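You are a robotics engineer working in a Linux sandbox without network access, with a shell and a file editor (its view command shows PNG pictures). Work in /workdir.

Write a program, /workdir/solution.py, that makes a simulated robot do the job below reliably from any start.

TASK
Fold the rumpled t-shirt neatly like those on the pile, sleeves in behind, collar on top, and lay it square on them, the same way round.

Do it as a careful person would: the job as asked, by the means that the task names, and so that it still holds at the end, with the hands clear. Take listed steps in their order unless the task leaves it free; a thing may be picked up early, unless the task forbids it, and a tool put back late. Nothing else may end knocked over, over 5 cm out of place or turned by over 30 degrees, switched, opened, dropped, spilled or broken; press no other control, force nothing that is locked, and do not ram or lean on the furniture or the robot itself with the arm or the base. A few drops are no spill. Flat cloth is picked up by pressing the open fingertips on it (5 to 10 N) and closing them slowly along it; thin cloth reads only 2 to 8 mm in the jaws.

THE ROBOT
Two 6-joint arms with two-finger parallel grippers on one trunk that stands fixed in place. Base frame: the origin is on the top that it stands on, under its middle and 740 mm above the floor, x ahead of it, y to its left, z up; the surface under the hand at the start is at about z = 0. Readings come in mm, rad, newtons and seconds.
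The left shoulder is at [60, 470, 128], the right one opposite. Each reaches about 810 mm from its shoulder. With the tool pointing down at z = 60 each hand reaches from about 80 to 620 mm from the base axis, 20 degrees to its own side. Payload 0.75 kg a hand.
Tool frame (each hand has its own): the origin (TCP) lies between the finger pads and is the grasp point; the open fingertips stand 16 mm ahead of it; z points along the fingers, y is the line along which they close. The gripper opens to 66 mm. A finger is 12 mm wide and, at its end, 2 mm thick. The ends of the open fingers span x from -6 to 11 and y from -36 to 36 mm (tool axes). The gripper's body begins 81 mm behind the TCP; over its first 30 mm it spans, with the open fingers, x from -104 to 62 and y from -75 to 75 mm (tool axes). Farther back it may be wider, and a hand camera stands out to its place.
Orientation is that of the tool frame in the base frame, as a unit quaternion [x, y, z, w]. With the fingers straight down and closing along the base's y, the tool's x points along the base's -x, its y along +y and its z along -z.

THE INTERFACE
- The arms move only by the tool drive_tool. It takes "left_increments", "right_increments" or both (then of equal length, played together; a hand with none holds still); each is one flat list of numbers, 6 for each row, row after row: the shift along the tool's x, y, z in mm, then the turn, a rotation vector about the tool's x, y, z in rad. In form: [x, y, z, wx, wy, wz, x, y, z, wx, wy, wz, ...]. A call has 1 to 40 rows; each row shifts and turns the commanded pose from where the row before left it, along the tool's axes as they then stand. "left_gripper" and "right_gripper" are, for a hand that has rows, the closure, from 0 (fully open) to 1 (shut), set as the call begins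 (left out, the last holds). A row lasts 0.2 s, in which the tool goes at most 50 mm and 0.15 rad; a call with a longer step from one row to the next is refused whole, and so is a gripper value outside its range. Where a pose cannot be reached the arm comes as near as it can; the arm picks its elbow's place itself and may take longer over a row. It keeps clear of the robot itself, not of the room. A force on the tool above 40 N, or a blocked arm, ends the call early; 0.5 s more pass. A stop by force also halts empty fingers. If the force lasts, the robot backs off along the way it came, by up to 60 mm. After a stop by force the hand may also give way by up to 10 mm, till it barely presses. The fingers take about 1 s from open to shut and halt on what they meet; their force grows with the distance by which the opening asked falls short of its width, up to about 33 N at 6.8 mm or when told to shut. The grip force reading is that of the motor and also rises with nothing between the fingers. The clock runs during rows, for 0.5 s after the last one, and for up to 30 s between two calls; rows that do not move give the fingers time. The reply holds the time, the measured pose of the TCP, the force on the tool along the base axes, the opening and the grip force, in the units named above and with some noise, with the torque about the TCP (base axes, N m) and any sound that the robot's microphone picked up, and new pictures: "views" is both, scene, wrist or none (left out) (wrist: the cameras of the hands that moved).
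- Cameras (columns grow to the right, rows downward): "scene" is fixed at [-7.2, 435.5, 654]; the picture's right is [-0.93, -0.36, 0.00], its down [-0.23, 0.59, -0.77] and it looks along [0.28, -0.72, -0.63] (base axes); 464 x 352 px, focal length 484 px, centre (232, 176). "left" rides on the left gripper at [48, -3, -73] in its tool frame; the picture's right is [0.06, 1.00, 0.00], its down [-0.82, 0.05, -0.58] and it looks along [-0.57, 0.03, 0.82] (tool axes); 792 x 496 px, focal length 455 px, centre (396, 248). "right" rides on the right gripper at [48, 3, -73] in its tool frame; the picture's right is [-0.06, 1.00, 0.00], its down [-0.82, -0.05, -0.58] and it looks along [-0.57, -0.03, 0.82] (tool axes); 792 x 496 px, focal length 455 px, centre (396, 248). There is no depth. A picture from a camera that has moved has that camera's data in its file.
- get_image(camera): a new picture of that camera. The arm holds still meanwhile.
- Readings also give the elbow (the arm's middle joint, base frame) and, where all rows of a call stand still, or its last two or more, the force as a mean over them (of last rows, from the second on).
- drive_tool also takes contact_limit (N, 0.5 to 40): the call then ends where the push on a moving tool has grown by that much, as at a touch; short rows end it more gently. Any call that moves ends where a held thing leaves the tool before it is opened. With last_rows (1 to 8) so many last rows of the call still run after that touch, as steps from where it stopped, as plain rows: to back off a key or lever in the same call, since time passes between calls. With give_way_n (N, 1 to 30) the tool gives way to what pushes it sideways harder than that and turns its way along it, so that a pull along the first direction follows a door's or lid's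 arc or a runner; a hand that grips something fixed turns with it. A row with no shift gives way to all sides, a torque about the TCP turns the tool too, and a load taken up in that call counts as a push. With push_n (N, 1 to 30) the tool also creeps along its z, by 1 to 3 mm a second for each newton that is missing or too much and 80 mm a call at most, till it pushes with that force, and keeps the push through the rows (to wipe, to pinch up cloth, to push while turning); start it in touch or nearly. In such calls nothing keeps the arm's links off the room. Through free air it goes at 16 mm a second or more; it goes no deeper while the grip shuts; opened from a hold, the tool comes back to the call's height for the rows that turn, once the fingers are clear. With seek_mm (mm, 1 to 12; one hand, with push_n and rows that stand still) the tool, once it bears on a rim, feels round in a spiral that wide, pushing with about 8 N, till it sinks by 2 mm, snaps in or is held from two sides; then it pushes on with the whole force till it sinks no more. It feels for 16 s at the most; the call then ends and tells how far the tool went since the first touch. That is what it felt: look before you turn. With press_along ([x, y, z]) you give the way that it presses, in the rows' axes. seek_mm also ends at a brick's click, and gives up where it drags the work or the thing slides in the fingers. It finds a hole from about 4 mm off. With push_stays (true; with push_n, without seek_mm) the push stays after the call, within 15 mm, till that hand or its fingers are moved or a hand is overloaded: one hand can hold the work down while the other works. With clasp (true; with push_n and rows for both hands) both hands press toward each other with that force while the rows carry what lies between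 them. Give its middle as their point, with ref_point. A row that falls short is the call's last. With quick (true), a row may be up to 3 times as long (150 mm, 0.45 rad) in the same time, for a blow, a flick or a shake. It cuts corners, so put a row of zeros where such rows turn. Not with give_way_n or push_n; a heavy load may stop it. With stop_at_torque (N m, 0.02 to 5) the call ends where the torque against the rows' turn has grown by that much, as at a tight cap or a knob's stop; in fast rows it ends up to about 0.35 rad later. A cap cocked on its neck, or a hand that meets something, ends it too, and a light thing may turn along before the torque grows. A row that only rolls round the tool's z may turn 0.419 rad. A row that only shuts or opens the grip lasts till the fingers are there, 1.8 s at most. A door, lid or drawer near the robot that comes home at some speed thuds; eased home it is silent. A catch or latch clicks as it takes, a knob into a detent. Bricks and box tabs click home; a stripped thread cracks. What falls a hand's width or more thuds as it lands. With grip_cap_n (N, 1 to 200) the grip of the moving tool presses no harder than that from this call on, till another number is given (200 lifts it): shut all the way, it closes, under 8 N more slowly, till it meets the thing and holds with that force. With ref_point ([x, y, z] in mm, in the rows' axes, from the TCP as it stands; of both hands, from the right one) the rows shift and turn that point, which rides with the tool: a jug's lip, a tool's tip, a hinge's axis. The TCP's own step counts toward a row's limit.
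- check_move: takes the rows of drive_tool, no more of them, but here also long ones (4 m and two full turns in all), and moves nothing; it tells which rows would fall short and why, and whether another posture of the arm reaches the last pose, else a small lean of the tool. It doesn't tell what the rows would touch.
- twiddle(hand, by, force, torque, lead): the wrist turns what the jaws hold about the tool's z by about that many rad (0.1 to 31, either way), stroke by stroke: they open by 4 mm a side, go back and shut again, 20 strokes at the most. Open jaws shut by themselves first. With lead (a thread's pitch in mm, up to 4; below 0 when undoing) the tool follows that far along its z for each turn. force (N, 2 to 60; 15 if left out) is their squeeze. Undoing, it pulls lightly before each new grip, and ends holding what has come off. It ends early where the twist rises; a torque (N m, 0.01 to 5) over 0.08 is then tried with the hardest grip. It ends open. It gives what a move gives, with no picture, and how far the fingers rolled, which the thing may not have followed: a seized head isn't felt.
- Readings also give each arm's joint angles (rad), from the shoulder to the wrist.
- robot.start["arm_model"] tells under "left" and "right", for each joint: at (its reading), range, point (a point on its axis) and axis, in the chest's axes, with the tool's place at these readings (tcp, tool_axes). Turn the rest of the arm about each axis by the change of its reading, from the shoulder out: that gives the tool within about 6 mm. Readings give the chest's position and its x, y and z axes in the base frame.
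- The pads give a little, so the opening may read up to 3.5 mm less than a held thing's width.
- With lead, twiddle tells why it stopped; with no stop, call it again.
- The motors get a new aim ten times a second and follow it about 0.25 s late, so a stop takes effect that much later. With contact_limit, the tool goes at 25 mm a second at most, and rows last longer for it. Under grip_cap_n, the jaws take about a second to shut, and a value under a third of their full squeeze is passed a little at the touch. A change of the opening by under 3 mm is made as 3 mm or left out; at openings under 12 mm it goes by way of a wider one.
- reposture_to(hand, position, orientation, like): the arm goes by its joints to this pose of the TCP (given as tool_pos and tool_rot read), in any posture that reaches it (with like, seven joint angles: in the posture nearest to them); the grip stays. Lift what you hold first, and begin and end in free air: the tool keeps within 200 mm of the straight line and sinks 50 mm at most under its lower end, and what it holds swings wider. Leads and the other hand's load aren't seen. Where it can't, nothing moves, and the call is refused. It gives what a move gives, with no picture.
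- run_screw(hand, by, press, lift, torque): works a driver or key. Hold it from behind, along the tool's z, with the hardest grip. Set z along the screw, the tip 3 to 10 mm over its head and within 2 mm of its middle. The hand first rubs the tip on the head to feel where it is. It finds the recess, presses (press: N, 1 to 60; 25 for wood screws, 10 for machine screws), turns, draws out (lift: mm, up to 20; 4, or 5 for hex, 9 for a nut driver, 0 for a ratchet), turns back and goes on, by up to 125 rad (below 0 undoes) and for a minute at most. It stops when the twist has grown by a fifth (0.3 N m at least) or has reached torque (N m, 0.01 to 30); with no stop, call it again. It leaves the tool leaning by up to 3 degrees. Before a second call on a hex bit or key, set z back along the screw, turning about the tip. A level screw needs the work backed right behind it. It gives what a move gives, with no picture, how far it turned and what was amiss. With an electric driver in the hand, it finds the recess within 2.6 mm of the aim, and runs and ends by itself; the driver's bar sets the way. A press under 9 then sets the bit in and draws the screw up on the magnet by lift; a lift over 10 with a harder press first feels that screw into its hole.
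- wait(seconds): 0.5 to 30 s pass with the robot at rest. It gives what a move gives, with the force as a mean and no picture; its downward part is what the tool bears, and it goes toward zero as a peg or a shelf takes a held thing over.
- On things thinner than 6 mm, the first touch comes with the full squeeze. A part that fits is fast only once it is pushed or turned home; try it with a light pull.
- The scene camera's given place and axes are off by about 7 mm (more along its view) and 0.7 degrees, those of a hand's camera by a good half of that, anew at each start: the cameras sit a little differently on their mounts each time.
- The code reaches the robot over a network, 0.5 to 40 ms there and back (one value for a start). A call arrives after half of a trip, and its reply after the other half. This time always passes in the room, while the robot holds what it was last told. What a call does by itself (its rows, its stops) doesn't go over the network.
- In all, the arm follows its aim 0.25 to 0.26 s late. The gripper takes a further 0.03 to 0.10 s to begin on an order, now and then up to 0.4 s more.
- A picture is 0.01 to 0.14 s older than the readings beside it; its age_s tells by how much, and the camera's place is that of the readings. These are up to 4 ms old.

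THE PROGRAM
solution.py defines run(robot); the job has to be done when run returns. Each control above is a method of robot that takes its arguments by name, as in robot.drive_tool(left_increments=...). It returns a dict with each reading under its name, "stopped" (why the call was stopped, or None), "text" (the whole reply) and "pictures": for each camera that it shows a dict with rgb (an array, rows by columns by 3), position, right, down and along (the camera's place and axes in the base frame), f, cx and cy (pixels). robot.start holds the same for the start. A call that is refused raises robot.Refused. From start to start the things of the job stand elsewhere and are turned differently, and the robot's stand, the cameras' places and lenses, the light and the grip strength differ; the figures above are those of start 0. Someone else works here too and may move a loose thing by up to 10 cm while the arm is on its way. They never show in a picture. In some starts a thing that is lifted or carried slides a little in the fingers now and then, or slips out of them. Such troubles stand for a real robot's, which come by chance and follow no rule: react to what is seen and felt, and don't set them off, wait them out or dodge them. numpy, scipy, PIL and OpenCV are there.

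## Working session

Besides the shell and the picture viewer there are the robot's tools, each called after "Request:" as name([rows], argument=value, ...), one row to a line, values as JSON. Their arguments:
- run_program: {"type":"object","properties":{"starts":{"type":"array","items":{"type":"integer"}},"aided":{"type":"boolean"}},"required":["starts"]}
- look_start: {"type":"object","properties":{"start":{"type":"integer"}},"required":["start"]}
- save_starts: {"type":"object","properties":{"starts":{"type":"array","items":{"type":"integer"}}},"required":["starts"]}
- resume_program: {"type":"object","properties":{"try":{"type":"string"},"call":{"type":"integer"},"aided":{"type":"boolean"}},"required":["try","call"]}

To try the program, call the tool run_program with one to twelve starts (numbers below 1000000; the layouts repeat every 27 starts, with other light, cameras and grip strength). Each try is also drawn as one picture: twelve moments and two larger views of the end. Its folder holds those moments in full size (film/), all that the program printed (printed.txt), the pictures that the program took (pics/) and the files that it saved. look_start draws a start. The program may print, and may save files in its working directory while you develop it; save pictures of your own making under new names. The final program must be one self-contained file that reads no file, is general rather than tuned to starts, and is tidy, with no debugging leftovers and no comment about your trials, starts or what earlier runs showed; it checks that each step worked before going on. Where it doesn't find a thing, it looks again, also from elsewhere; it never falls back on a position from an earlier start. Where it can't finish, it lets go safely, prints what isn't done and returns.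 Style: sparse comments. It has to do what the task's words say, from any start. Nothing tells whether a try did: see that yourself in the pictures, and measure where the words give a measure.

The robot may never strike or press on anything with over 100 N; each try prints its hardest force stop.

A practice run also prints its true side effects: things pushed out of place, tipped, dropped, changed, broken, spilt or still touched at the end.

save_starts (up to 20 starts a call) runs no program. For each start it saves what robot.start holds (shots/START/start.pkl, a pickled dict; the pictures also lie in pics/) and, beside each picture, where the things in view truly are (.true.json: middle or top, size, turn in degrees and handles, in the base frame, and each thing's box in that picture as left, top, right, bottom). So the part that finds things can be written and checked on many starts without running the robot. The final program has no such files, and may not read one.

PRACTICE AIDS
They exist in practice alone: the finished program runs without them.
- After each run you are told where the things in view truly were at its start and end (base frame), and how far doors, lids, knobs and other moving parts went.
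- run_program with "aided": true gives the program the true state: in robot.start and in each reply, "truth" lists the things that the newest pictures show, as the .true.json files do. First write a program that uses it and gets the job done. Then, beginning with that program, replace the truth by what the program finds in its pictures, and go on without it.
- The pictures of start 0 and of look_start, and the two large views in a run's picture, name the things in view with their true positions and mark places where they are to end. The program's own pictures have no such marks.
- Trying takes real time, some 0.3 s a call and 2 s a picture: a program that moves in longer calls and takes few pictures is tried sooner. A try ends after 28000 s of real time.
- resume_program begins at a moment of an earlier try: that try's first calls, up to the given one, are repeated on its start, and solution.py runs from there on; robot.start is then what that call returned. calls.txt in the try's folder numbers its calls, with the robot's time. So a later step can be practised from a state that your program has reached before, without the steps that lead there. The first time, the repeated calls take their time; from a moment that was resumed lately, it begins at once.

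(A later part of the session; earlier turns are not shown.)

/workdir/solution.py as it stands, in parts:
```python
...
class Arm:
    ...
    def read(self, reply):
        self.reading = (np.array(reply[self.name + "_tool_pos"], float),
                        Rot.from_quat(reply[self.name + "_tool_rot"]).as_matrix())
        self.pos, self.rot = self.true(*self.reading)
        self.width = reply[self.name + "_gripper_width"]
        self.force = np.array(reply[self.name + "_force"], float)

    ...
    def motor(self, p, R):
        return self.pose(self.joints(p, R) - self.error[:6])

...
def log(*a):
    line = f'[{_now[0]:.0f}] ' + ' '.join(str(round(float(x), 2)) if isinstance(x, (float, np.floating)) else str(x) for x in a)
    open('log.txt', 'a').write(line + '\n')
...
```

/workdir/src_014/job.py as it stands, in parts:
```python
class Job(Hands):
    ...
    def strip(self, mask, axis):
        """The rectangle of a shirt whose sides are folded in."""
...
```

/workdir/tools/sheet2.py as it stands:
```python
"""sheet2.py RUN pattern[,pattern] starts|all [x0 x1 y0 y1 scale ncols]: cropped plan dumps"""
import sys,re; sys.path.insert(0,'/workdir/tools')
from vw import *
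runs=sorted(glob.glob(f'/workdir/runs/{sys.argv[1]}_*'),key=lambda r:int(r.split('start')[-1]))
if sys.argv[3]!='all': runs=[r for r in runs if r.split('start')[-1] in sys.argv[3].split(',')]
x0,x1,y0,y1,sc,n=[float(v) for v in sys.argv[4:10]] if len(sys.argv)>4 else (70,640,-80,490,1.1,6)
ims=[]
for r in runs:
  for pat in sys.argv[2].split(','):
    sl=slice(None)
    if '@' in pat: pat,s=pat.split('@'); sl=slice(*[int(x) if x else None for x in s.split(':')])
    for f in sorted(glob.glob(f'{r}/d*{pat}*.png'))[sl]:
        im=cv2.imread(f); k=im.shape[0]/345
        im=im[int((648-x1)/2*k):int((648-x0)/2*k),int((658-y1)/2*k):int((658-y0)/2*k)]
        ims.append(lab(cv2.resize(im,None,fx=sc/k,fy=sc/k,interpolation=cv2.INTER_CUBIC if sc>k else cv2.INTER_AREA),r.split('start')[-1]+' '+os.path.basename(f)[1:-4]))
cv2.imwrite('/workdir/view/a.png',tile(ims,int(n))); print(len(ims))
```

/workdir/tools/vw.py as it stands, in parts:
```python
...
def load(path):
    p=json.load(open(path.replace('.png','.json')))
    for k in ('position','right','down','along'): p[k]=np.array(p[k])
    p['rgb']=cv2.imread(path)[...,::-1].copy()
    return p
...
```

View /workdir/view/b.png

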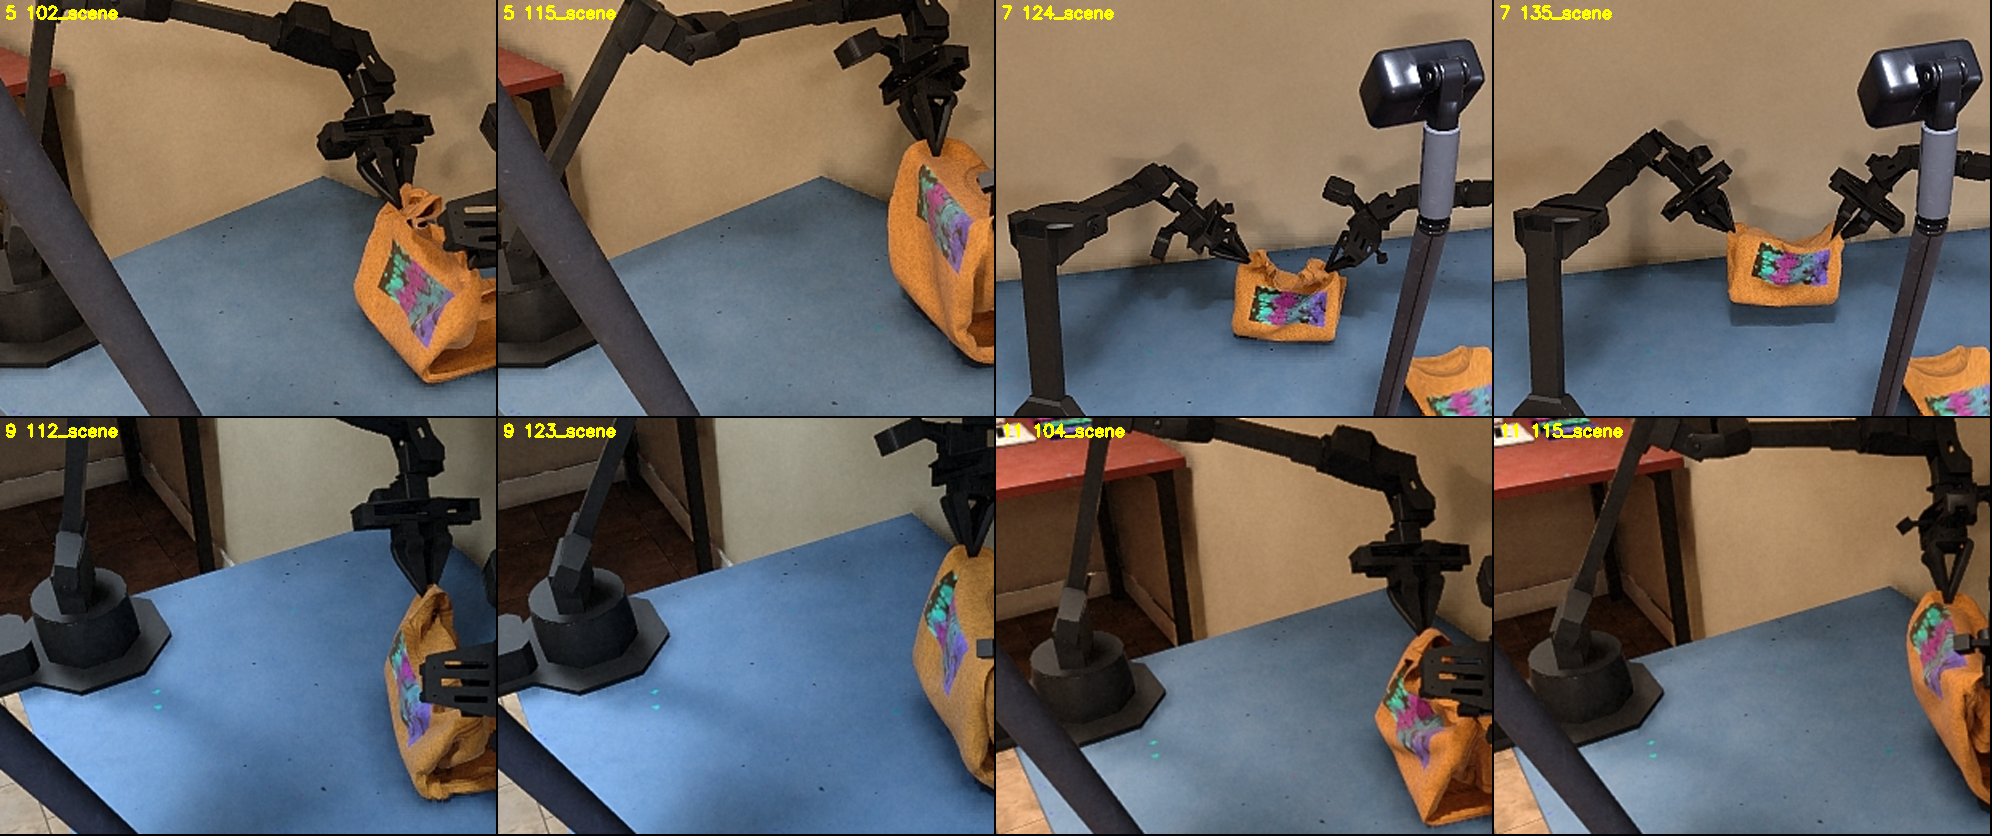

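```bash
cd /workdir && head -5 runs/022_start7/calls.txt | cut -c1-400; cat > tools/resid.py <<'EOF'
import sys,re,pickle,numpy as np,glob
ns={}; exec(open('/workdir/solution.py').read(),ns)
for s in sys.argv[2:]:
    d=f'/workdir/runs/{sys.argv[1]}_start{s}'; st=pickle.load(open(d+'/state.pkl','rb'))
    start=pickle.load(open('/workdir/shots/0/start.pkl','rb'))
    arms={h:ns['Arm'](h,start) for h in('left','right')}
    for l in open(d+'/log.txt'):
        m=re.search(r'#(\d+) n(\d+)',l)
        if not m:
            if 'truth' not in l: print('   ',l[:60].strip())
            continue
        n=int(m[1]); out=f'#{n} n{m[2]}'
        if n not in st['states'] or n<12: continue
        for h,a in arms.items():
            k=re.search(h[0].upper()+r'(\[.*?\]) w([\d.]+) Fz(-?[\d.]+)',l)
            if not k: continue
            a.error=st['arms'][h][0]; p,R,c=st['states'][n][h]; pm,Rm=a.motor(p,R)
            out+=f' {h[0]} {np.round(pm).astype(int)} res {np.round(np.array(eval(k[1]))-pm).astype(int)} true-motor {np.round(p-pm).astype(int)} w{k[2]} F{k[3]}'
        print(out)
EOF
python3 tools/resid.py 022 7 | tail -58
```

```text
1 3.0 s drive_tool
2 4.9 s drive_tool
3 6.3 s drive_tool
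4 7.8 s drive_tool
5 9.2 s drive_tool
    [234] VARY first collar
    [234] VARY lean 0.55
    [234] strip 415.22 179.12 2.84 [331.12245703 105.64997458]
    [234] steps [206.1, 216.5, 15.5, -0.3, -0.2, -0.5, 163.1, 80
#88 n18 l [212 221 101] res [ 1 -3  8] true-motor [-4  3 -2] w42.0 F-0.4 r [166  76 113] res [0 0 0] true-motor [ 0 -1  1] w41.9 F3.7
#89 n3 l [217 221  53] res [0 0 0] true-motor [-5  2 -1] w42.0 F5.4 r [165  68  35] res [-2  1 -1] true-motor [ 0 -2  1] w41.9 F3.3
#90 n5 l [217 218  45] res [0 0 0] true-motor [-5  2 -1] w42.0 F5.0 r [164  71  26] res [0 0 0] true-motor [ 0 -2  1] w42.3 F9.9
#91 n2 l [216 217  42] res [0 0 0] true-motor [-5  2 -1] w42.0 F4.0 r [164  71  26] res [0 0 0] true-motor [ 0 -2  1] w42.1 F6.2
#92 n3 l [216 214  38] res [0 0 0] true-motor [-5  2 -1] w42.0 F4.3 r [164  71  26] res [0 0 0] true-motor [ 0 -2  1] w42.3 F10.1
#93 n3 l [215 211  34] res [0 0 0] true-motor [-5  2 -1] w42.0 F4.7 r [164  71  26] res [0 0 0] true-motor [ 0 -2  1] w42.1 F7.5
#94 n2 l [212 201  21] res [0 0 0] true-motor [-6  1 -1] w3.1 F10.2 r [165  83  17] res [0 0 0] true-motor [ 0 -1  1] w3.4 F8.5
#95 n13 l [410 164 174] res [-5 -1 -7] true-motor [-5  1 -3] w2.9 F-2.1 r [356  10 171] res [ -5  -1 -11] true-motor [-1 -1  0] w3.2 F-2.1
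#96 n10 l [548 124  44] res [-3 -3 -8] true-motor [-5 -1 -3] w2.9 F1.1 r [493 -33  41] res [-6 -1 -9] true-motor [ 0 -1  1] w3.1 F3.0
#97 n1 l [548 124  44] res [-3 -3 -9] true-motor [-5 -1 -3] w31.8 F2.0 r [493 -33  41] res [ -6  -2 -11] true-motor [ 0 -1  1] w32.1 F1.0
#98 n3 l [552 152 111] res [0 0 0] true-motor [-5 -1 -3] w31.9 F-5.0 r [479 -63 109] res [0 0 0] true-motor [-1 -1  1] w32.1 F-5.2
#99 n9 l [356 210 500] res [-10   4   8] true-motor [0 3 0] w65.9 F-5.1 r [ 326 -104  500] res [-8 -5  9] true-motor [-1  0  0] w65.9 F-7.2
    [260] rows [199, 202, 204, 203, 202, 201, 203, 206, 210, 213
    [260] packet 221.55 206.8 -0.28 lean 0.55
    [260] lay from -110.78 to 38.78
    [260] steps [525.1, 145.8, 15.5, -0.3, 0.1, -0.6, 473.4, -32
#100 n10 l [529 155 128] res [0 0 0] true-motor [-5 -1 -2] w47.9 F2.9 r [475 -39 127] res [0 0 0] true-motor [-1 -1  1] w48.0 F2.9
#101 n3 l [528 161  36] res [ 0 -2  2] true-motor [-5 -2 -1] w47.9 F3.0 r [471 -44  35] res [0 1 1] true-motor [-1 -1  1] w48.0 F3.8
#102 n5 l [529 159  33] res [0 0 0] true-motor [-5 -2 -1] w47.6 F9.6 r [472 -41  27] res [0 0 0] true-motor [-1 -1  1] w48.3 F7.9
#103 n2 l [529 159  33] res [0 0 0] true-motor [-5 -2 -1] w47.5 F7.9 r [472 -41  27] res [0 0 0] true-motor [-1 -1  1] w48.3 F7.4
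#104 n2 l [532 149  24] res [0 0 0] true-motor [-6 -2 -1] w2.9 F8.6 r [477 -32  18] res [0 0 0] true-motor [-1 -1  1] w4.9 F8.1
#105 n8 l [447 177 209] res [0 0 0] true-motor [-4  1 -3] w2.9 F-6.4 r [385 -14 201] res [0 0 0] true-motor [-1 -1  1] w4.5 F-5.5
#106 n30 l [ 92 -45 240] res [0 0 0] true-motor [-4  3 -2] w2.9 F-3.9 r [  93 -239  242] res [0 0 0] true-motor [-1 -1 -2] w4.5 F3.1
    [276] ENDED Traceback (most recent call last):
    File "solution.py", line 1197, in run
    try: job.run()
    ~~~~~~~^^
    File "solution.py", line 1119, in run
    self.stack(mask, self.find_strip(mask, ray(place.yaw) *
    ~~~~~~~~~~^^^^^^^^^^^^^^^^^^^^^^^^^^^^^^^^^^^^^^^^^^^^^^
    File "solution.py", line 1105, in stack
    self.release(40) if ok else self.set_down()
    ~~~~~~~~~~~~~^^
    File "solution.py", line 866, in set_down
    self.carry(self.plan(ways)[1:])
    ~~~~~~~~~~^^^^^^^^^^^^^^^^^^^^^
    File "solution.py", line 844, in carry
    return self.move(paths, step=step, turn=0.14, **options)
    ~~~~~~~~~^^^^^^^^^^^^^^^^^^^^^^^^^^^^^^^^^^^^^^^^
    File "solution.py", line 255, in move
    return self.play({arm: resample(way, shares) + [way[-1]]
    ~~~~~~~~~^^^^^^^^^^^^^^^^^^^^^^^^^^^^^^^^^^^^^^^^
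    grip, touch, **options)
    ^^^^^^^^^^^^^^^^^^^^^^^
    File "solution.py", line 1187, in _play
    r = _take(self, *a, **kw)
    File "solution.py", line 270, in play
    reply = self.take(self.robot.drive_tool(**call))
    ~~~~~~~~~~~~~~~~~~~~~^^^^^^^^
    File "solution.py", line 1144, in g
    if _now[0] > self.CAP: raise TimeUp()
    ^^^^^^^^^^^^^^
    <run_path>.TimeUp
    
```

```bash
cd /workdir && grep -h '!!' runs/022_start*/log.txt | cut -c1-330; grep -c missed runs/022_start*/log.txt; for s in 0 1 3 7 9; do echo == $s; grep -E 'shirt |lay flat|line |no side|span' runs/022_start$s/log.txt | cut -c1-130; done
```

```text
[273] !!#108 n20 L[153, 138, 442] w65.9 Fz5.5 R[149, -253, 464] w65.9 Fz-6.7  {'left hand ou': "row 17 (row 17: the arm would meet the robot's body; short by 15.0 mm and 0.209 rad)"}
[193] !!#82 n2 L[242, 222, 32] w3.5 Fz5.3 R[185, 76, 21] w4.7 Fz10.0  {'left hand ou': 'row 2 (row 2: joint 6 at its end (1 is at the shoulder); short by 0.0 mm and 0.0 rad)'}
[130] !!#48 n32 L[267, 403, 42] w3.2 Fz-0.6 R[266, 19, 24] w4.6 Fz2.7  {'left hand ou': "row 31 (row 31: the arm would meet the robot's body; short by 17.0 mm and 0.122 rad)"}
[142] !!#49 n28 L[260, 385, 38] w3.4 Fz2.5 R[267, 4, 25] w3.0 Fz0.5  {'left hand ou': "row 27 (row 27: the arm would meet the robot's body; short by 11.0 mm and 0.07 rad)"}
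[276] !!#106 n30 L[92, -45, 240] w2.9 Fz-3.9 R[93, -239, 242] w4.5 Fz3.1  {'right hand o': "row 16 (row 16: the arm would meet the robot's body; short by 13.0 mm and 0.035 rad)"}
runs/022_start0/log.txt:0
runs/022_start1/log.txt:0
runs/022_start10/log.txt:0
runs/022_start11/log.txt:0
runs/022_start2/log.txt:0
runs/022_start3/log.txt:0
runs/022_start4/log.txt:0
runs/022_start5/log.txt:0
runs/022_start6/log.txt:0
runs/022_start7/log.txt:0
runs/022_start8/log.txt:0
runs/022_start9/log.txt:0
== 0
[15] shirt 0.28 20.84 220.73 205.53 0.03 207.24 199.82 False False True
[43] span 452.01
[63] shirt 0.46 28.07 476.37 87.78 -1.88 47.25 279.59 False True False
[84] span 486.78
[104] shirt 0.37 50.64 396.32 215.12 -2.91 31.92 103.48 False False True
[125] span 477.05
[150] shirt 0.71 5.74 392.69 162.39 -2.12 60.82 173.52 False False True
[150] lay flat (221, 142) 290.0 -0.98 1.0
[175] shirt 0.91 7.63 360.82 285.33 1.61 52.78 52.78 True True False
[175] lay flat (120, 133) 358 -0.04 1
[198] shirt 0.95 2.83 412.35 306.77 1.57 18.3 18.3 True False True
[198] line -1 358.2
[198] lay flat (np.float64(95.5), np.float64(85.5)) 376 -0.03 1
  File "solution.py", line 1197, in run
  File "solution.py", line 1116, in run
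  File "solution.py", line 1075, in fold_across
  File "solution.py", line 825, in pinch
  File "solution.py", line 282, in hold
  File "solution.py", line 1187, in _play
  File "solution.py", line 270, in play
  File "solution.py", line 1144, in g
== 1
[15] shirt 0.28 72.19 411.73 251.42 0.46 37.52 28.21 False False True
[37] span 452.65
[61] shirt 0.6 48.93 424.02 308.68 -2.43 1.03 1.11 False False True
[81] span 490
[99] shirt 0.6 11.52 391.54 224.41 -2.36 73.05 119.93 True False True
[99] lay flat (221, 142) 305.0 -0.87 -1.0
[125] shirt 0.93 11.14 414.14 294.43 1.43 6.54 14.84 True True True
[125] lay flat (120, 133) 358 0.14 1
[150] shirt 0.96 2.77 423.45 269.57 1.55 37.65 14.79 True False True
[150] line -1 364.49
[150] lay flat (np.float64(97.0), np.float64(87.0)) 376 -0.05 1
== 3
[15] shirt 0.27 54.4 405.3 273.51 0.37 17.12 42.7 False False True
[41] span 450.81
[63] shirt 0.62 37.77 407.2 291.05 -2.41 17.9 20.26 False False True
[63] lay flat (221, 142) 290.0 1.58 -1.0
[63] no side hold the left hand cannot get to [455. -22.  70.] and the right hand cannot get to [253.  69.  70.]
[86] span 485.05
[105] shirt 0.49 25.63 405.9 264.15 -2.41 102.55 102.55 False False True
[105] lay flat (221, 142) 290.0 -0.9 1.0
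[132] shirt 0.8 3.27 355.86 267.89 1.71 45.79 72.02 False True True
[132] lay flat (120, 133) 358 -0.14 -1
[156] shirt 0.87 2.04 400.01 273.19 1.66 45.47 43.49 True True False
[156] lay flat (120, 133) 358 -0.09 1
[178] shirt 1.06 2.45 430.89 297.4 1.63 17.1 17.1 True False True
[178] line -1 377.4
[178] lay flat (np.float64(95.0), np.float64(85.0)) 376 -0.08 1
  File "solution.py", line 1197, in run
  File "solution.py", line 1119, in run
  File "solution.py", line 1104, in stack
  File "solution.py", line 822, in pinch
  File "solution.py", line 255, in move
  File "solution.py", line 1187, in _play
  File "solution.py", line 270, in play
  File "solution.py", line 1144, in g
== 7
[14] shirt 0.27 77.22 417.28 287.09 0.53 17.97 23.54 False False True
[37] span 450.05
[61] shirt 0.7 17.21 399.11 166.34 -2.27 87.37 94.41 False False True
[61] lay flat (221, 142) 295.44 -0.97 1.0
[86] shirt 0.86 3.42 383.02 248.45 1.71 72.01 33.84 True True True
[86] lay flat (120, 133) 358 -0.14 -1
[114] shirt 0.98 3.63 407.61 292.73 1.62 41.75 14.37 True True False
[114] lay flat (120, 133) 358 -0.05 1
[135] shirt 0.96 9.9 426.28 305.85 1.56 2.15 2.22 True False True
[135] lay flat (120, 133) 358 0.01 -1
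[158] shirt 1.03 1.73 432.49 302.29 1.58 9.92 12.73 True True False
[158] line 1 376.06
[158] lay flat (np.float64(96.0), np.float64(86.0)) 376 0.02 -1
  File "solution.py", line 1197, in run
  File "solution.py", line 1119, in run
  File "solution.py", line 1105, in stack
  File "solution.py", line 866, in set_down
  File "solution.py", line 844, in carry
  File "solution.py", line 255, in move
  File "solution.py", line 1187, in _play
  File "solution.py", line 270, in play
  File "solution.py", line 1144, in g
== 9
[15] shirt 0.27 75.11 422.0 303.66 0.11 7.86 24.02 False False True
[42] span 447.53
[65] shirt 0.69 38.05 420.67 301.29 -2.34 7.96 7.96 False False True
[65] lay flat (221, 142) 297.25 -0.95 1.0
[94] shirt 0.92 3.28 391.12 290.6 1.71 38.33 30.46 True True True
[94] lay flat (120, 133) 358 -0.14 -1
[119] shirt 0.98 2.12 426.09 256.75 1.58 35.32 18.28 True True False
[119] lay flat (120, 133) 358 -0.01 1
[146] shirt 0.94 1.77 432.39 245.84 1.66 59.13 8.18 True False True
[146] line -1 371.7
[146] lay flat (np.float64(96.5), np.float64(86.5)) 376 -0.2 1
```

```bash
cd /workdir && python3 tools/sheet2.py 022 look@1: 0,1,3,7,9,11 70 640 -80 490 0.9 8
```

```text
26
```

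View /workdir/view/a.png

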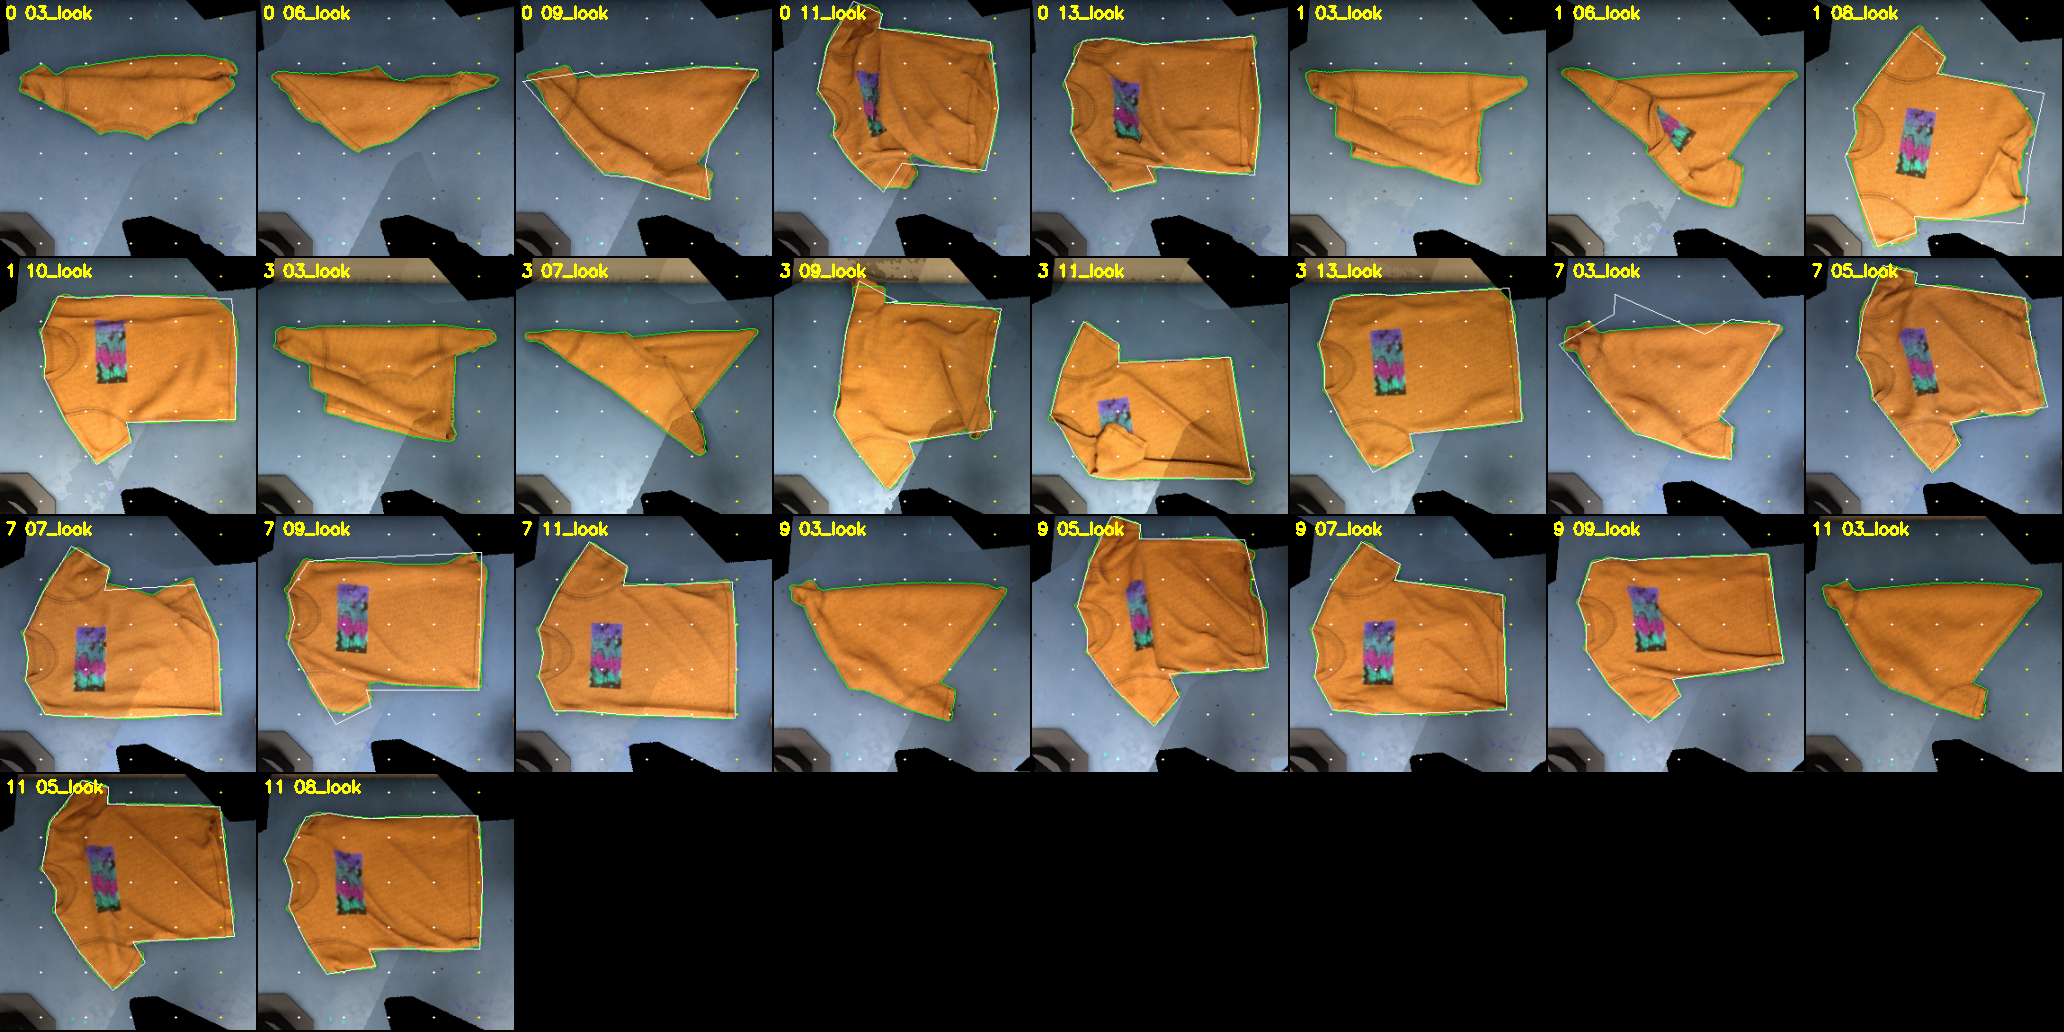

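```bash
cd /workdir && grep -A1 -E '#(99|104|105|106) ' runs/022_start7/log.txt | cut -c1-300; grep -A1 -E '#(80|81|82|83|84|85) ' runs/022_start4/log.txt | cut -c1-300; grep -h flap runs/022_start{2,5,6,7,8,4,10}/log.txt; python3 tools/sheet2.py 022 strip 2,5,6,7,8,4 200 500 -40 470 2.4 3
```

```text
[260]   #99 n9 L[346, 214, 508] w65.9 Fz-5.1 R[318, -109, 509] w65.9 Fz-7.2  
[260]     truth [[566, 125, 8], [514, -1, 11], [408, 49, 9], [455, 132, 9]] neck [554.0, 12.0, 14.0] open 0.3 top 45.0 {'corners': [[389.0, 179.0, 22.0], [336.0, 13.0, 22.0], [526.0, -49.0, 11.0], [562.0, 154.0, 11.0]]}
--
[270]   #104 n2 L[532, 149, 24] w2.9 Fz8.6 R[477, -32, 18] w4.9 Fz8.1  
[270]     truth [[565, 110, 14], [518, 4, 10], [409, 48, 9], [459, 131, 9]] neck [555.0, 3.0, 11.0] open 0.29 top 43.0 {'corners': [[395.0, 178.0, 26.0], [338.0, 12.0, 12.0], [528.0, -51.0, 19.0], [561.0, 137.0, 11.0]]}
[272]   #105 n8 L[447, 177, 209] w2.9 Fz-6.4 R[385, -14, 201] w4.5 Fz-5.5  
[272]     truth [[476, 139, 181], [428, 23, 168], [396, 47, 113], [413, 153, 146]] neck [456.0, 27.0, 146.0] open 0.19 top 209.0 {'corners': [[362.0, 188.0, 100.0], [332.0, -6.0, 107.0], [463.0, -19.0, 175.0], [473.0, 169.0, 190.0]]}
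[276] !!#106 n30 L[92, -45, 240] w2.9 Fz-3.9 R[93, -239, 242] w4.5 Fz3.1  {'right hand o': "row 16 (row 16: the arm would meet the robot's body; short by 13.0 mm and 0.035 rad)"}
[276]     truth [[119, -67, 205], [122, -187, 208], [84, -177, 151], [63, -71, 186]] neck [147.0, -175.0, 188.0] open 0.18 top 249.0 {'corners': [[113.0, -46.0, 218.0], [5.0, -55.0, 138.0], [42.0, -247.0, 156.0], [168.0, -218.0, 215.0]]}
[189]   #80 n2 L[227, 210, 26] w7.4 Fz9.5 R[173, 68, 17] w6.2 Fz7.3  
[189]     truth [[191, 222, 12], [146, 79, 16], [245, 183, 13], [185, 73, 2]] neck [136.0, 155.0, 2.0] open 0.27 top 50.0 {'corners': [[168.0, 238.0, 13.0], [121.0, 75.0, 3.0], [305.0, 13.0, 11.0], [367.0, 172.0, 16.0]]}
[192]   #81 n13 L[309, 199, 244] w6.0 Fz-5.0 R[254, 38, 208] w5.9 Fz-4.6  
[192]     truth [[293, 174, 256], [262, 63, 220], [315, 150, 170], [253, 57, 182]] neck [221.0, 131.0, 200.0] open 0.12 top 259.0 {'corners': [[236.0, 186.0, 202.0], [247.0, 14.0, 212.0], [267.0, 9.0, 183.0], [330.0, 210.0, 187.0]]}
[199]   #82 n32 L[219, -130, 69] w6.6 Fz2.6 R[266, -300, 78] w5.9 Fz-0.5  
[199]     truth [[254, -127, 64], [298, -276, 79], [173, -205, 46], [254, -269, 76]] neck [259.0, -200.0, 84.0] open 0.25 top 98.0 {'corners': [[232.0, -111.0, 67.0], [91.0, -187.0, 57.0], [152.0, -348.0, 71.0], [316.0, -291.0, 82.0]]}
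[200]   #83 n1 L[219, -126, 64] w39.6 Fz0.1 R[268, -300, 78] w39.8 Fz-0.1  
[200]     truth [[255, -122, 61], [303, -267, 54], [172, -205, 46], [255, -261, 73]] neck [255.0, -199.0, 80.0] open 0.26 top 95.0 {'corners': [[228.0, -104.0, 43.0], [92.0, -187.0, 57.0], [154.0, -348.0, 69.0], [317.0, -288.0, 49.0]]}
[201]   #84 n3 L[210, -99, 153] w39.6 Fz-6.2 R[283, -333, 173] w39.8 Fz-5.1  
[201]     truth [[257, -122, 60], [304, -267, 53], [172, -205, 46], [256, -265, 72]] neck [257.0, -200.0, 81.0] open 0.26 top 89.0 {'corners': [[241.0, -105.0, 42.0], [90.0, -187.0, 55.0], [153.0, -349.0, 67.0], [318.0, -289.0, 48.0]]}
[203]   #85 n8 L[161, 140, 472] w65.7 Fz6.0 R[173, -292, 484] w65.8 Fz-6.7  
[203]     truth [[257, -122, 60], [304, -267, 53], [172, -205, 46], [256, -265, 72]] neck [257.0, -200.0, 81.0] open 0.26 top 89.0 {'corners': [[241.0, -105.0, 42.0], [90.0, -187.0, 55.0], [153.0, -349.0, 67.0], [318.0, -289.0, 48.0]]}
[137] flap left 143.04 crooked 2.49
[137] flap right 60.54 crooked 2.49
[148] flap left 134.27 crooked 1.85
[148] flap right 61.94 crooked 1.85
[134] flap left 146.63 crooked 1.09
[134] flap right 59.46 crooked 1.09
[184] flap left 142.33 crooked 5.17
[184] flap right 59.56 crooked 5.17
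[140] flap left 146.72 crooked 3.5
[140] flap right 60.54 crooked 3.5
[107] flap left 149.36 crooked 4.1
[107] flap right 40.76 crooked 4.1
[108] flap left 148.1 crooked 2.75
[108] flap right 59.07 crooked 2.75
6
```

View /workdir/view/a.png

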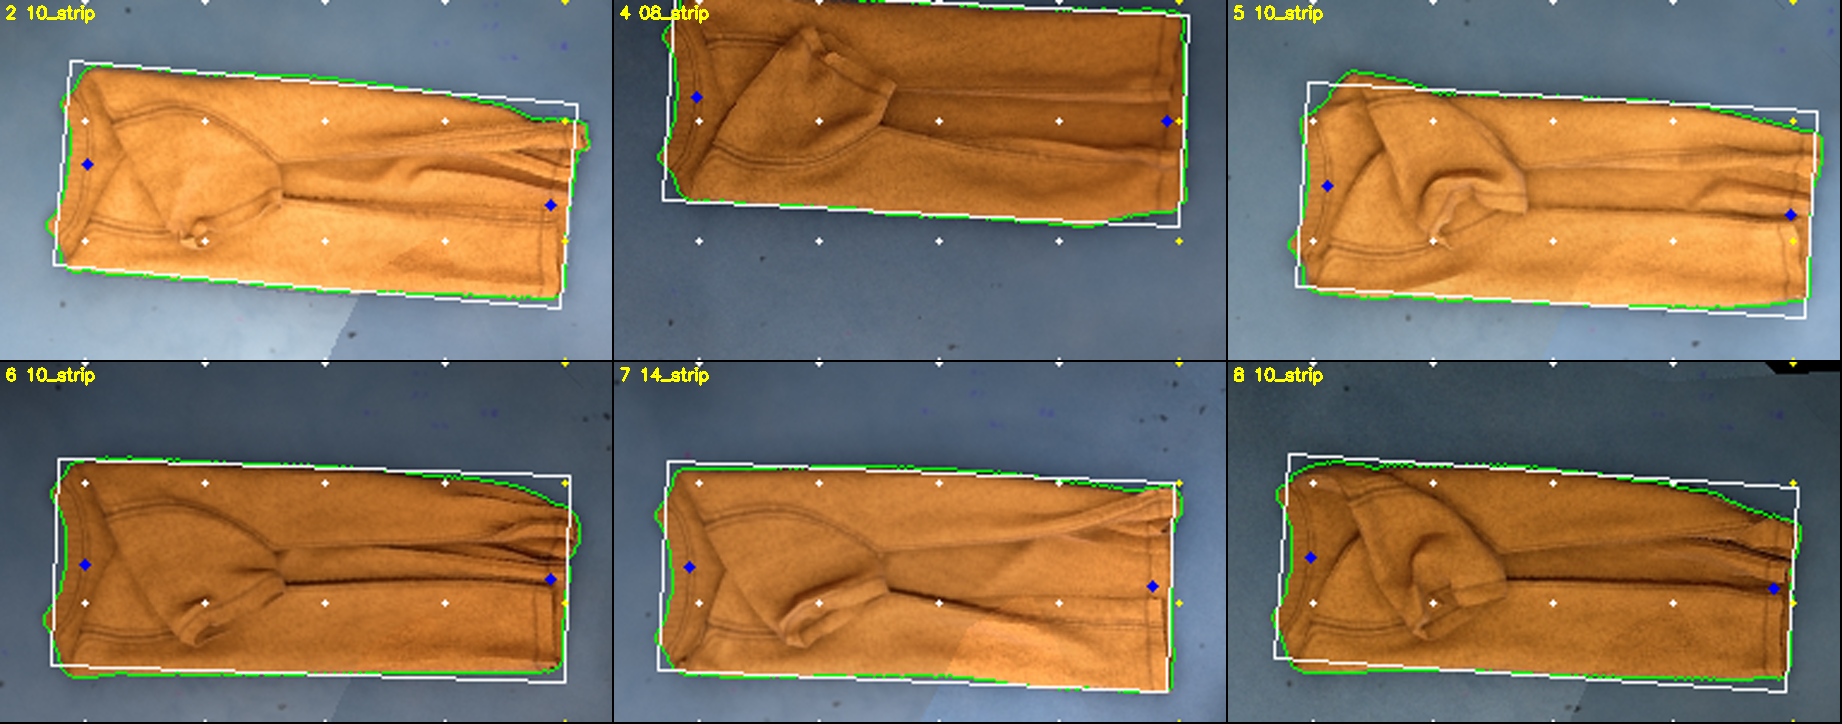

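```bash
cd /workdir && for s in 2 8 10 4; do python3 tools/resid.py 022 $s | grep -A9 'flap right' | cut -c1-170; grep -A16 'flap right' runs/022_start$s/log.txt | grep truth | cut -c1-110 | uniq; done
```

```text
    [137] flap right 60.54 crooked 2.49
#52 n15 l [572 320  90] res [-4 -2  6] true-motor [ 5 -7 -5] w36.0 F3.2 r [482  12 111] res [0 0 0] true-motor [  5 -10  -4] w35.4 F1.6
#53 n3 l [572 322  27] res [-4 -2  5] true-motor [ 4 -7 -5] w36.0 F3.4 r [483   9  26] res [ 1 -1  2] true-motor [  4 -10  -3] w35.4 F2.6
#54 n5 l [571 319  23] res [0 0 0] true-motor [ 4 -7 -5] w36.0 F8.0 r [487  13  23] res [0 1 0] true-motor [  4 -10  -3] w35.7 F7.5
#55 n2 l [571 319  23] res [0 0 0] true-motor [ 4 -7 -5] w36.0 F8.2 r [488  14  23] res [0 0 0] true-motor [  4 -10  -4] w35.7 F9.4
#56 n2 l [572 316  21] res [0 0 0] true-motor [ 4 -7 -5] w2.6 F8.6 r [486  17  22] res [0 1 0] true-motor [  4 -10  -4] w3.2 F8.3
#57 n17 l [313 318  32] res [ 2  0 -4] true-motor [ -8 -14  -6] w2.6 F3.8 r [368  18  31] res [ 8 -5 -9] true-motor [  9 -12  -4] w3.2 F7.2
#58 n1 l [313 318  32] res [ 4 -1 -3] true-motor [ -8 -14  -6] w27.3 F9.5 r [368  18  31] res [ 9 -3 -2] true-motor [  9 -12  -4] w26.7 F9.3
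#59 n3 l [278 321 117] res [0 1 0] true-motor [ -1 -14  -2] w28.4 F-5.0 r [340  13 100] res [0 0 0] true-motor [  8 -11  -5] w28.1 F-3.7
#60 n19 l [256 336 497] res [1 1 2] true-motor [ 9 -7  3] w66.1 F-5.5 r [204 -36 506] res [-1 -6  9] true-motor [ 6 -3 -6] w66.1 F-5.9
[141]     truth [[502, -3, 5], [328, 4, 10], [397, 334, 18], [574, 340, 9]] neck [341.0, 423.0, 2.0] open 0.74
[142]     truth [[502, -3, 5], [328, 4, 10], [397, 334, 18], [574, 340, 9]] neck [341.0, 423.0, 2.0] open 0.74
[144]     truth [[503, 0, 4], [329, 5, 10], [397, 334, 18], [576, 338, 9]] neck [341.0, 423.0, 2.0] open 0.73 
[144]     truth [[504, 1, 5], [329, 5, 10], [397, 334, 18], [576, 337, 9]] neck [341.0, 423.0, 2.0] open 0.74 
[146]     truth [[489, 6, 6], [345, 6, 10], [409, 331, 16], [570, 329, 12]] neck [353.0, 421.0, 2.0] open 0.72
[150]     truth [[390, -7, 11], [333, 5, 10], [392, 320, 15], [308, 324, 25]] neck [360.0, 416.0, 2.0] open 0.
[151]     truth [[387, -9, 20], [328, 8, 10], [392, 319, 14], [302, 320, 25]] neck [359.0, 416.0, 2.0] open 0.
[152]     truth [[382, -9, 24], [314, 10, 10], [388, 320, 14], [293, 323, 23]] neck [355.0, 417.0, 2.0] open 0
    [140] flap right 60.54 crooked 3.5
#52 n16 l [564 306  88] res [-4 -2 -4] true-motor [-6  6 -2] w35.9 F2.9 r [468   9 107] res [0 0 0] true-motor [-4  2  3] w35.9 F-0.3
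#53 n3 l [563 306  25] res [-3 -1 -3] true-motor [-7  6 -1] w35.9 F5.2 r [469   5  21] res [-1 -2 -1] true-motor [-4  3  3] w35.9 F-0.1
#54 n5 l [561 304  21] res [0 0 0] true-motor [-7  6 -1] w36.1 F10.7 r [472   9  18] res [ 0 -1  0] true-motor [-3  3  3] w35.9 F7.3
#55 n2 l [561 304  21] res [0 0 0] true-motor [-7  6 -1] w36.1 F8.8 r [472  10  18] res [0 0 0] true-motor [-3  3  3] w35.9 F7.5
#56 n2 l [562 304  20] res [0 0 0] true-motor [-7  6 -1] w1.7 F10.5 r [471  14  17] res [0 0 0] true-motor [-3  2  3] w3.0 F8.5
#57 n17 l [275 296  25] res [1 1 2] true-motor [1 8 1] w1.7 F3.9 r [357  16  30] res [ 8 -4 -8] true-motor [-3 -4 -4] w3.0 F8.2
#58 n1 l [275 296  25] res [0 2 1] true-motor [1 8 1] w27.6 F2.7 r [357  16  30] res [ 9 -3 -1] true-motor [-3 -4 -4] w26.6 F10.7
#59 n3 l [246 295 132] res [  0   6 -10] true-motor [ 1  9 -2] w27.7 F-5.6 r [330   9  99] res [0 0 0] true-motor [-4 -3 -4] w27.9 F-4.1
#60 n19 l [267 324 506] res [  5  -2 -11] true-motor [-2  5 -6] w65.7 F-1.9 r [215 -39 500] res [-6 -3  8] true-motor [-6  1  0] w65.9 F7.3
[144]     truth [[480, -5, 2], [317, 1, 17], [389, 352, 12], [571, 332, 4]] neck [331.0, 418.0, 2.0] open 0.74
[145]     truth [[480, -5, 2], [317, 1, 17], [389, 352, 12], [571, 332, 4]] neck [331.0, 418.0, 2.0] open 0.74
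[147]     truth [[482, -1, 2], [317, 1, 17], [389, 352, 12], [572, 332, 4]] neck [331.0, 418.0, 2.0] open 0.74
[148]     truth [[482, 1, 2], [317, 1, 17], [389, 352, 12], [572, 332, 4]] neck [331.0, 418.0, 2.0] open 0.74 
[150]     truth [[473, 6, 1], [332, 1, 18], [402, 351, 12], [582, 323, 8]] neck [345.0, 418.0, 2.0] open 0.73 
[154]     truth [[377, -6, 8], [329, 3, 17], [401, 347, 12], [303, 305, 30]] neck [347.0, 417.0, 2.0] open 0.4
[155]     truth [[372, -7, 24], [324, 5, 15], [401, 347, 12], [305, 308, 35]] neck [346.0, 417.0, 2.0] open 0.
[156]     truth [[363, -8, 22], [309, 5, 18], [398, 346, 12], [293, 306, 28]] neck [345.0, 418.0, 2.0] open 0.
    [108] flap right 59.07 crooked 2.75
#44 n14 l [188 286  91] res [ 2 -1  5] true-motor [ 0 13 -5] w35.9 F3.9 r [294  10 113] res [0 0 0] true-motor [-5  3 -1] w35.9 F2.3
#45 n3 l [191 286  29] res [ 1 -2  5] true-motor [-2 12 -5] w35.9 F4.1 r [293   9  25] res [ 1  0 -1] true-motor [-5  3 -1] w35.9 F3.9
#46 n5 l [193 283  25] res [0 0 0] true-motor [-2 12 -5] w35.9 F4.8 r [296  11  19] res [0 0 0] true-motor [-5  3 -1] w35.9 F12.5
#47 n2 l [193 283  21] res [0 0 0] true-motor [-2 12 -5] w35.9 F4.6 r [296  11  19] res [ 0 -1  0] true-motor [-5  3 -1] w35.9 F8.9
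#48 n3 l [193 282  20] res [0 0 0] true-motor [-3 12 -5] w35.9 F12.1 r [296  11  19] res [ 0 -1  0] true-motor [-5  3 -1] w35.9 F8.5
#49 n3 l [193 282  20] res [0 0 0] true-motor [-3 12 -5] w35.9 F10.3 r [296  11  19] res [ 0 -1  0] true-motor [-5  3 -1] w35.9 F8.6
#50 n2 l [194 282  20] res [0 0 0] true-motor [-3 12 -5] w2.0 F8.4 r [298   9  19] res [0 0 0] true-motor [-5  3 -1] w3.5 F10.1
#51 n17 l [480 286  33] res [-6  2 -9] true-motor [-7 10 -6] w2.0 F0.7 r [398   3  29] res [-4 -1 -5] true-motor [-5  4 -1] w3.1 F5.0
#52 n1 l [480 286  33] res [-6  1 -8] true-motor [-7 10 -6] w26.5 F6.0 r [398   3  29] res [-5  1 -3] true-motor [-5  4 -1] w27.7 F4.7
[112]     truth [[431, 6, 6], [298, -2, 2], [195, 317, 2], [388, 333, 17]] neck [426.0, 419.0, 2.0] open 0.73 
[113]     truth [[431, 6, 6], [298, -2, 2], [195, 317, 2], [388, 333, 17]] neck [426.0, 419.0, 2.0] open 0.73 
[115]     truth [[431, 6, 6], [300, 0, 2], [195, 317, 2], [388, 333, 17]] neck [426.0, 419.0, 2.0] open 0.73 t
[116]     truth [[431, 6, 6], [300, 0, 2], [195, 316, 3], [388, 333, 17]] neck [426.0, 419.0, 2.0] open 0.73 t
[117]     truth [[431, 6, 6], [300, 0, 2], [196, 314, 3], [388, 333, 17]] neck [426.0, 419.0, 2.0] open 0.73 t
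[118]     truth [[431, 6, 6], [300, 0, 2], [196, 314, 3], [388, 333, 17]] neck [426.0, 419.0, 2.0] open 0.73 t
[121]     truth [[424, 5, 6], [298, -1, 9], [187, 312, 6], [374, 332, 17]] neck [411.0, 418.0, 2.0] open 0.71 
[125]     truth [[434, 1, 6], [389, -4, 11], [458, 307, 27], [378, 323, 17]] neck [409.0, 416.0, 2.0] open 0.4
    [107] flap right 40.76 crooked 4.1
#45 n14 l [181 298  90] res [5 1 0] true-motor [ 4 10 -4] w36.0 F4.1 r [299  13 100] res [0 0 0] true-motor [-5  4  0] w35.8 F1.9
#46 n3 l [183 299  27] res [5 1 1] true-motor [ 1 10 -3] w36.0 F4.6 r [299   8  24] res [0 0 0] true-motor [-5  4  0] w35.8 F3.0
#47 n5 l [189 300  20] res [0 0 0] true-motor [ 0  9 -3] w36.0 F5.6 r [301   9  17] res [0 0 0] true-motor [-5  4  0] w35.6 F12.7
#48 n2 l [189 300  19] res [0 0 0] true-motor [ 0  9 -3] w35.8 F12.2 r [301   9  17] res [0 0 0] true-motor [-5  4  0] w35.5 F9.9
#49 n2 l [191 299  20] res [ 0 -1  0] true-motor [ 0  9 -4] w2.0 F9.7 r [305   7  17] res [0 0 0] true-motor [-5  4  0] w5.9 F8.4
#50 n17 l [475 287  33] res [-7  3 -7] true-motor [-4  9 -6] w2.0 F0.7 r [364  -1  19] res [-5 -1 -8] true-motor [0 6 9] w3.5 F-0.1
#51 n1 l [475 287  33] res [-6  3 -7] true-motor [-4  9 -6] w26.0 F9.3 r [364  -1  19] res [-6  1 -5] true-motor [0 6 9] w26.0 F10.3
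#52 n3 l [493 291 111] res [0 0 0] true-motor [-2  7 -5] w27.9 F-4.5 r [380 -14  94] res [0 0 0] true-motor [0 5 9] w27.6 F-4.8
#53 n15 l [241 325 517] res [0 0 0] true-motor [ 8  7 -6] w65.9 F9.7 r [217 -43 499] res [-5 -6  7] true-motor [-7  4  1] w65.5 F0.5
[111]     truth [[432, 1, 16], [292, -3, 2], [186, 331, 5], [363, 342, 12]] neck [430.0, 416.0, 2.0] open 0.73
[112]     truth [[432, 1, 16], [292, -3, 2], [186, 331, 5], [363, 342, 12]] neck [430.0, 416.0, 2.0] open 0.73
[113]     truth [[432, 1, 16], [294, -1, 2], [186, 331, 5], [363, 342, 12]] neck [430.0, 416.0, 2.0] open 0.73
[114]     truth [[432, 1, 16], [294, -1, 2], [186, 331, 5], [363, 342, 12]] neck [430.0, 416.0, 2.0] open 0.73
[120]     truth [[430, 2, 16], [302, 3, 5], [187, 321, 14], [350, 339, 12]] neck [415.0, 414.0, 2.0] open 0.71
[124]     truth [[425, 0, 16], [355, -2, 11], [470, 316, 22], [353, 338, 14]] neck [415.0, 413.0, 2.0] open 0.
[125]     truth [[426, 1, 16], [359, 0, 18], [473, 311, 22], [357, 339, 13]] neck [422.0, 413.0, 2.0] open 0.5
[126]     truth [[427, 1, 16], [363, 0, 18], [477, 311, 23], [361, 339, 12]] neck [426.0, 413.0, 2.0] open 0.5
```

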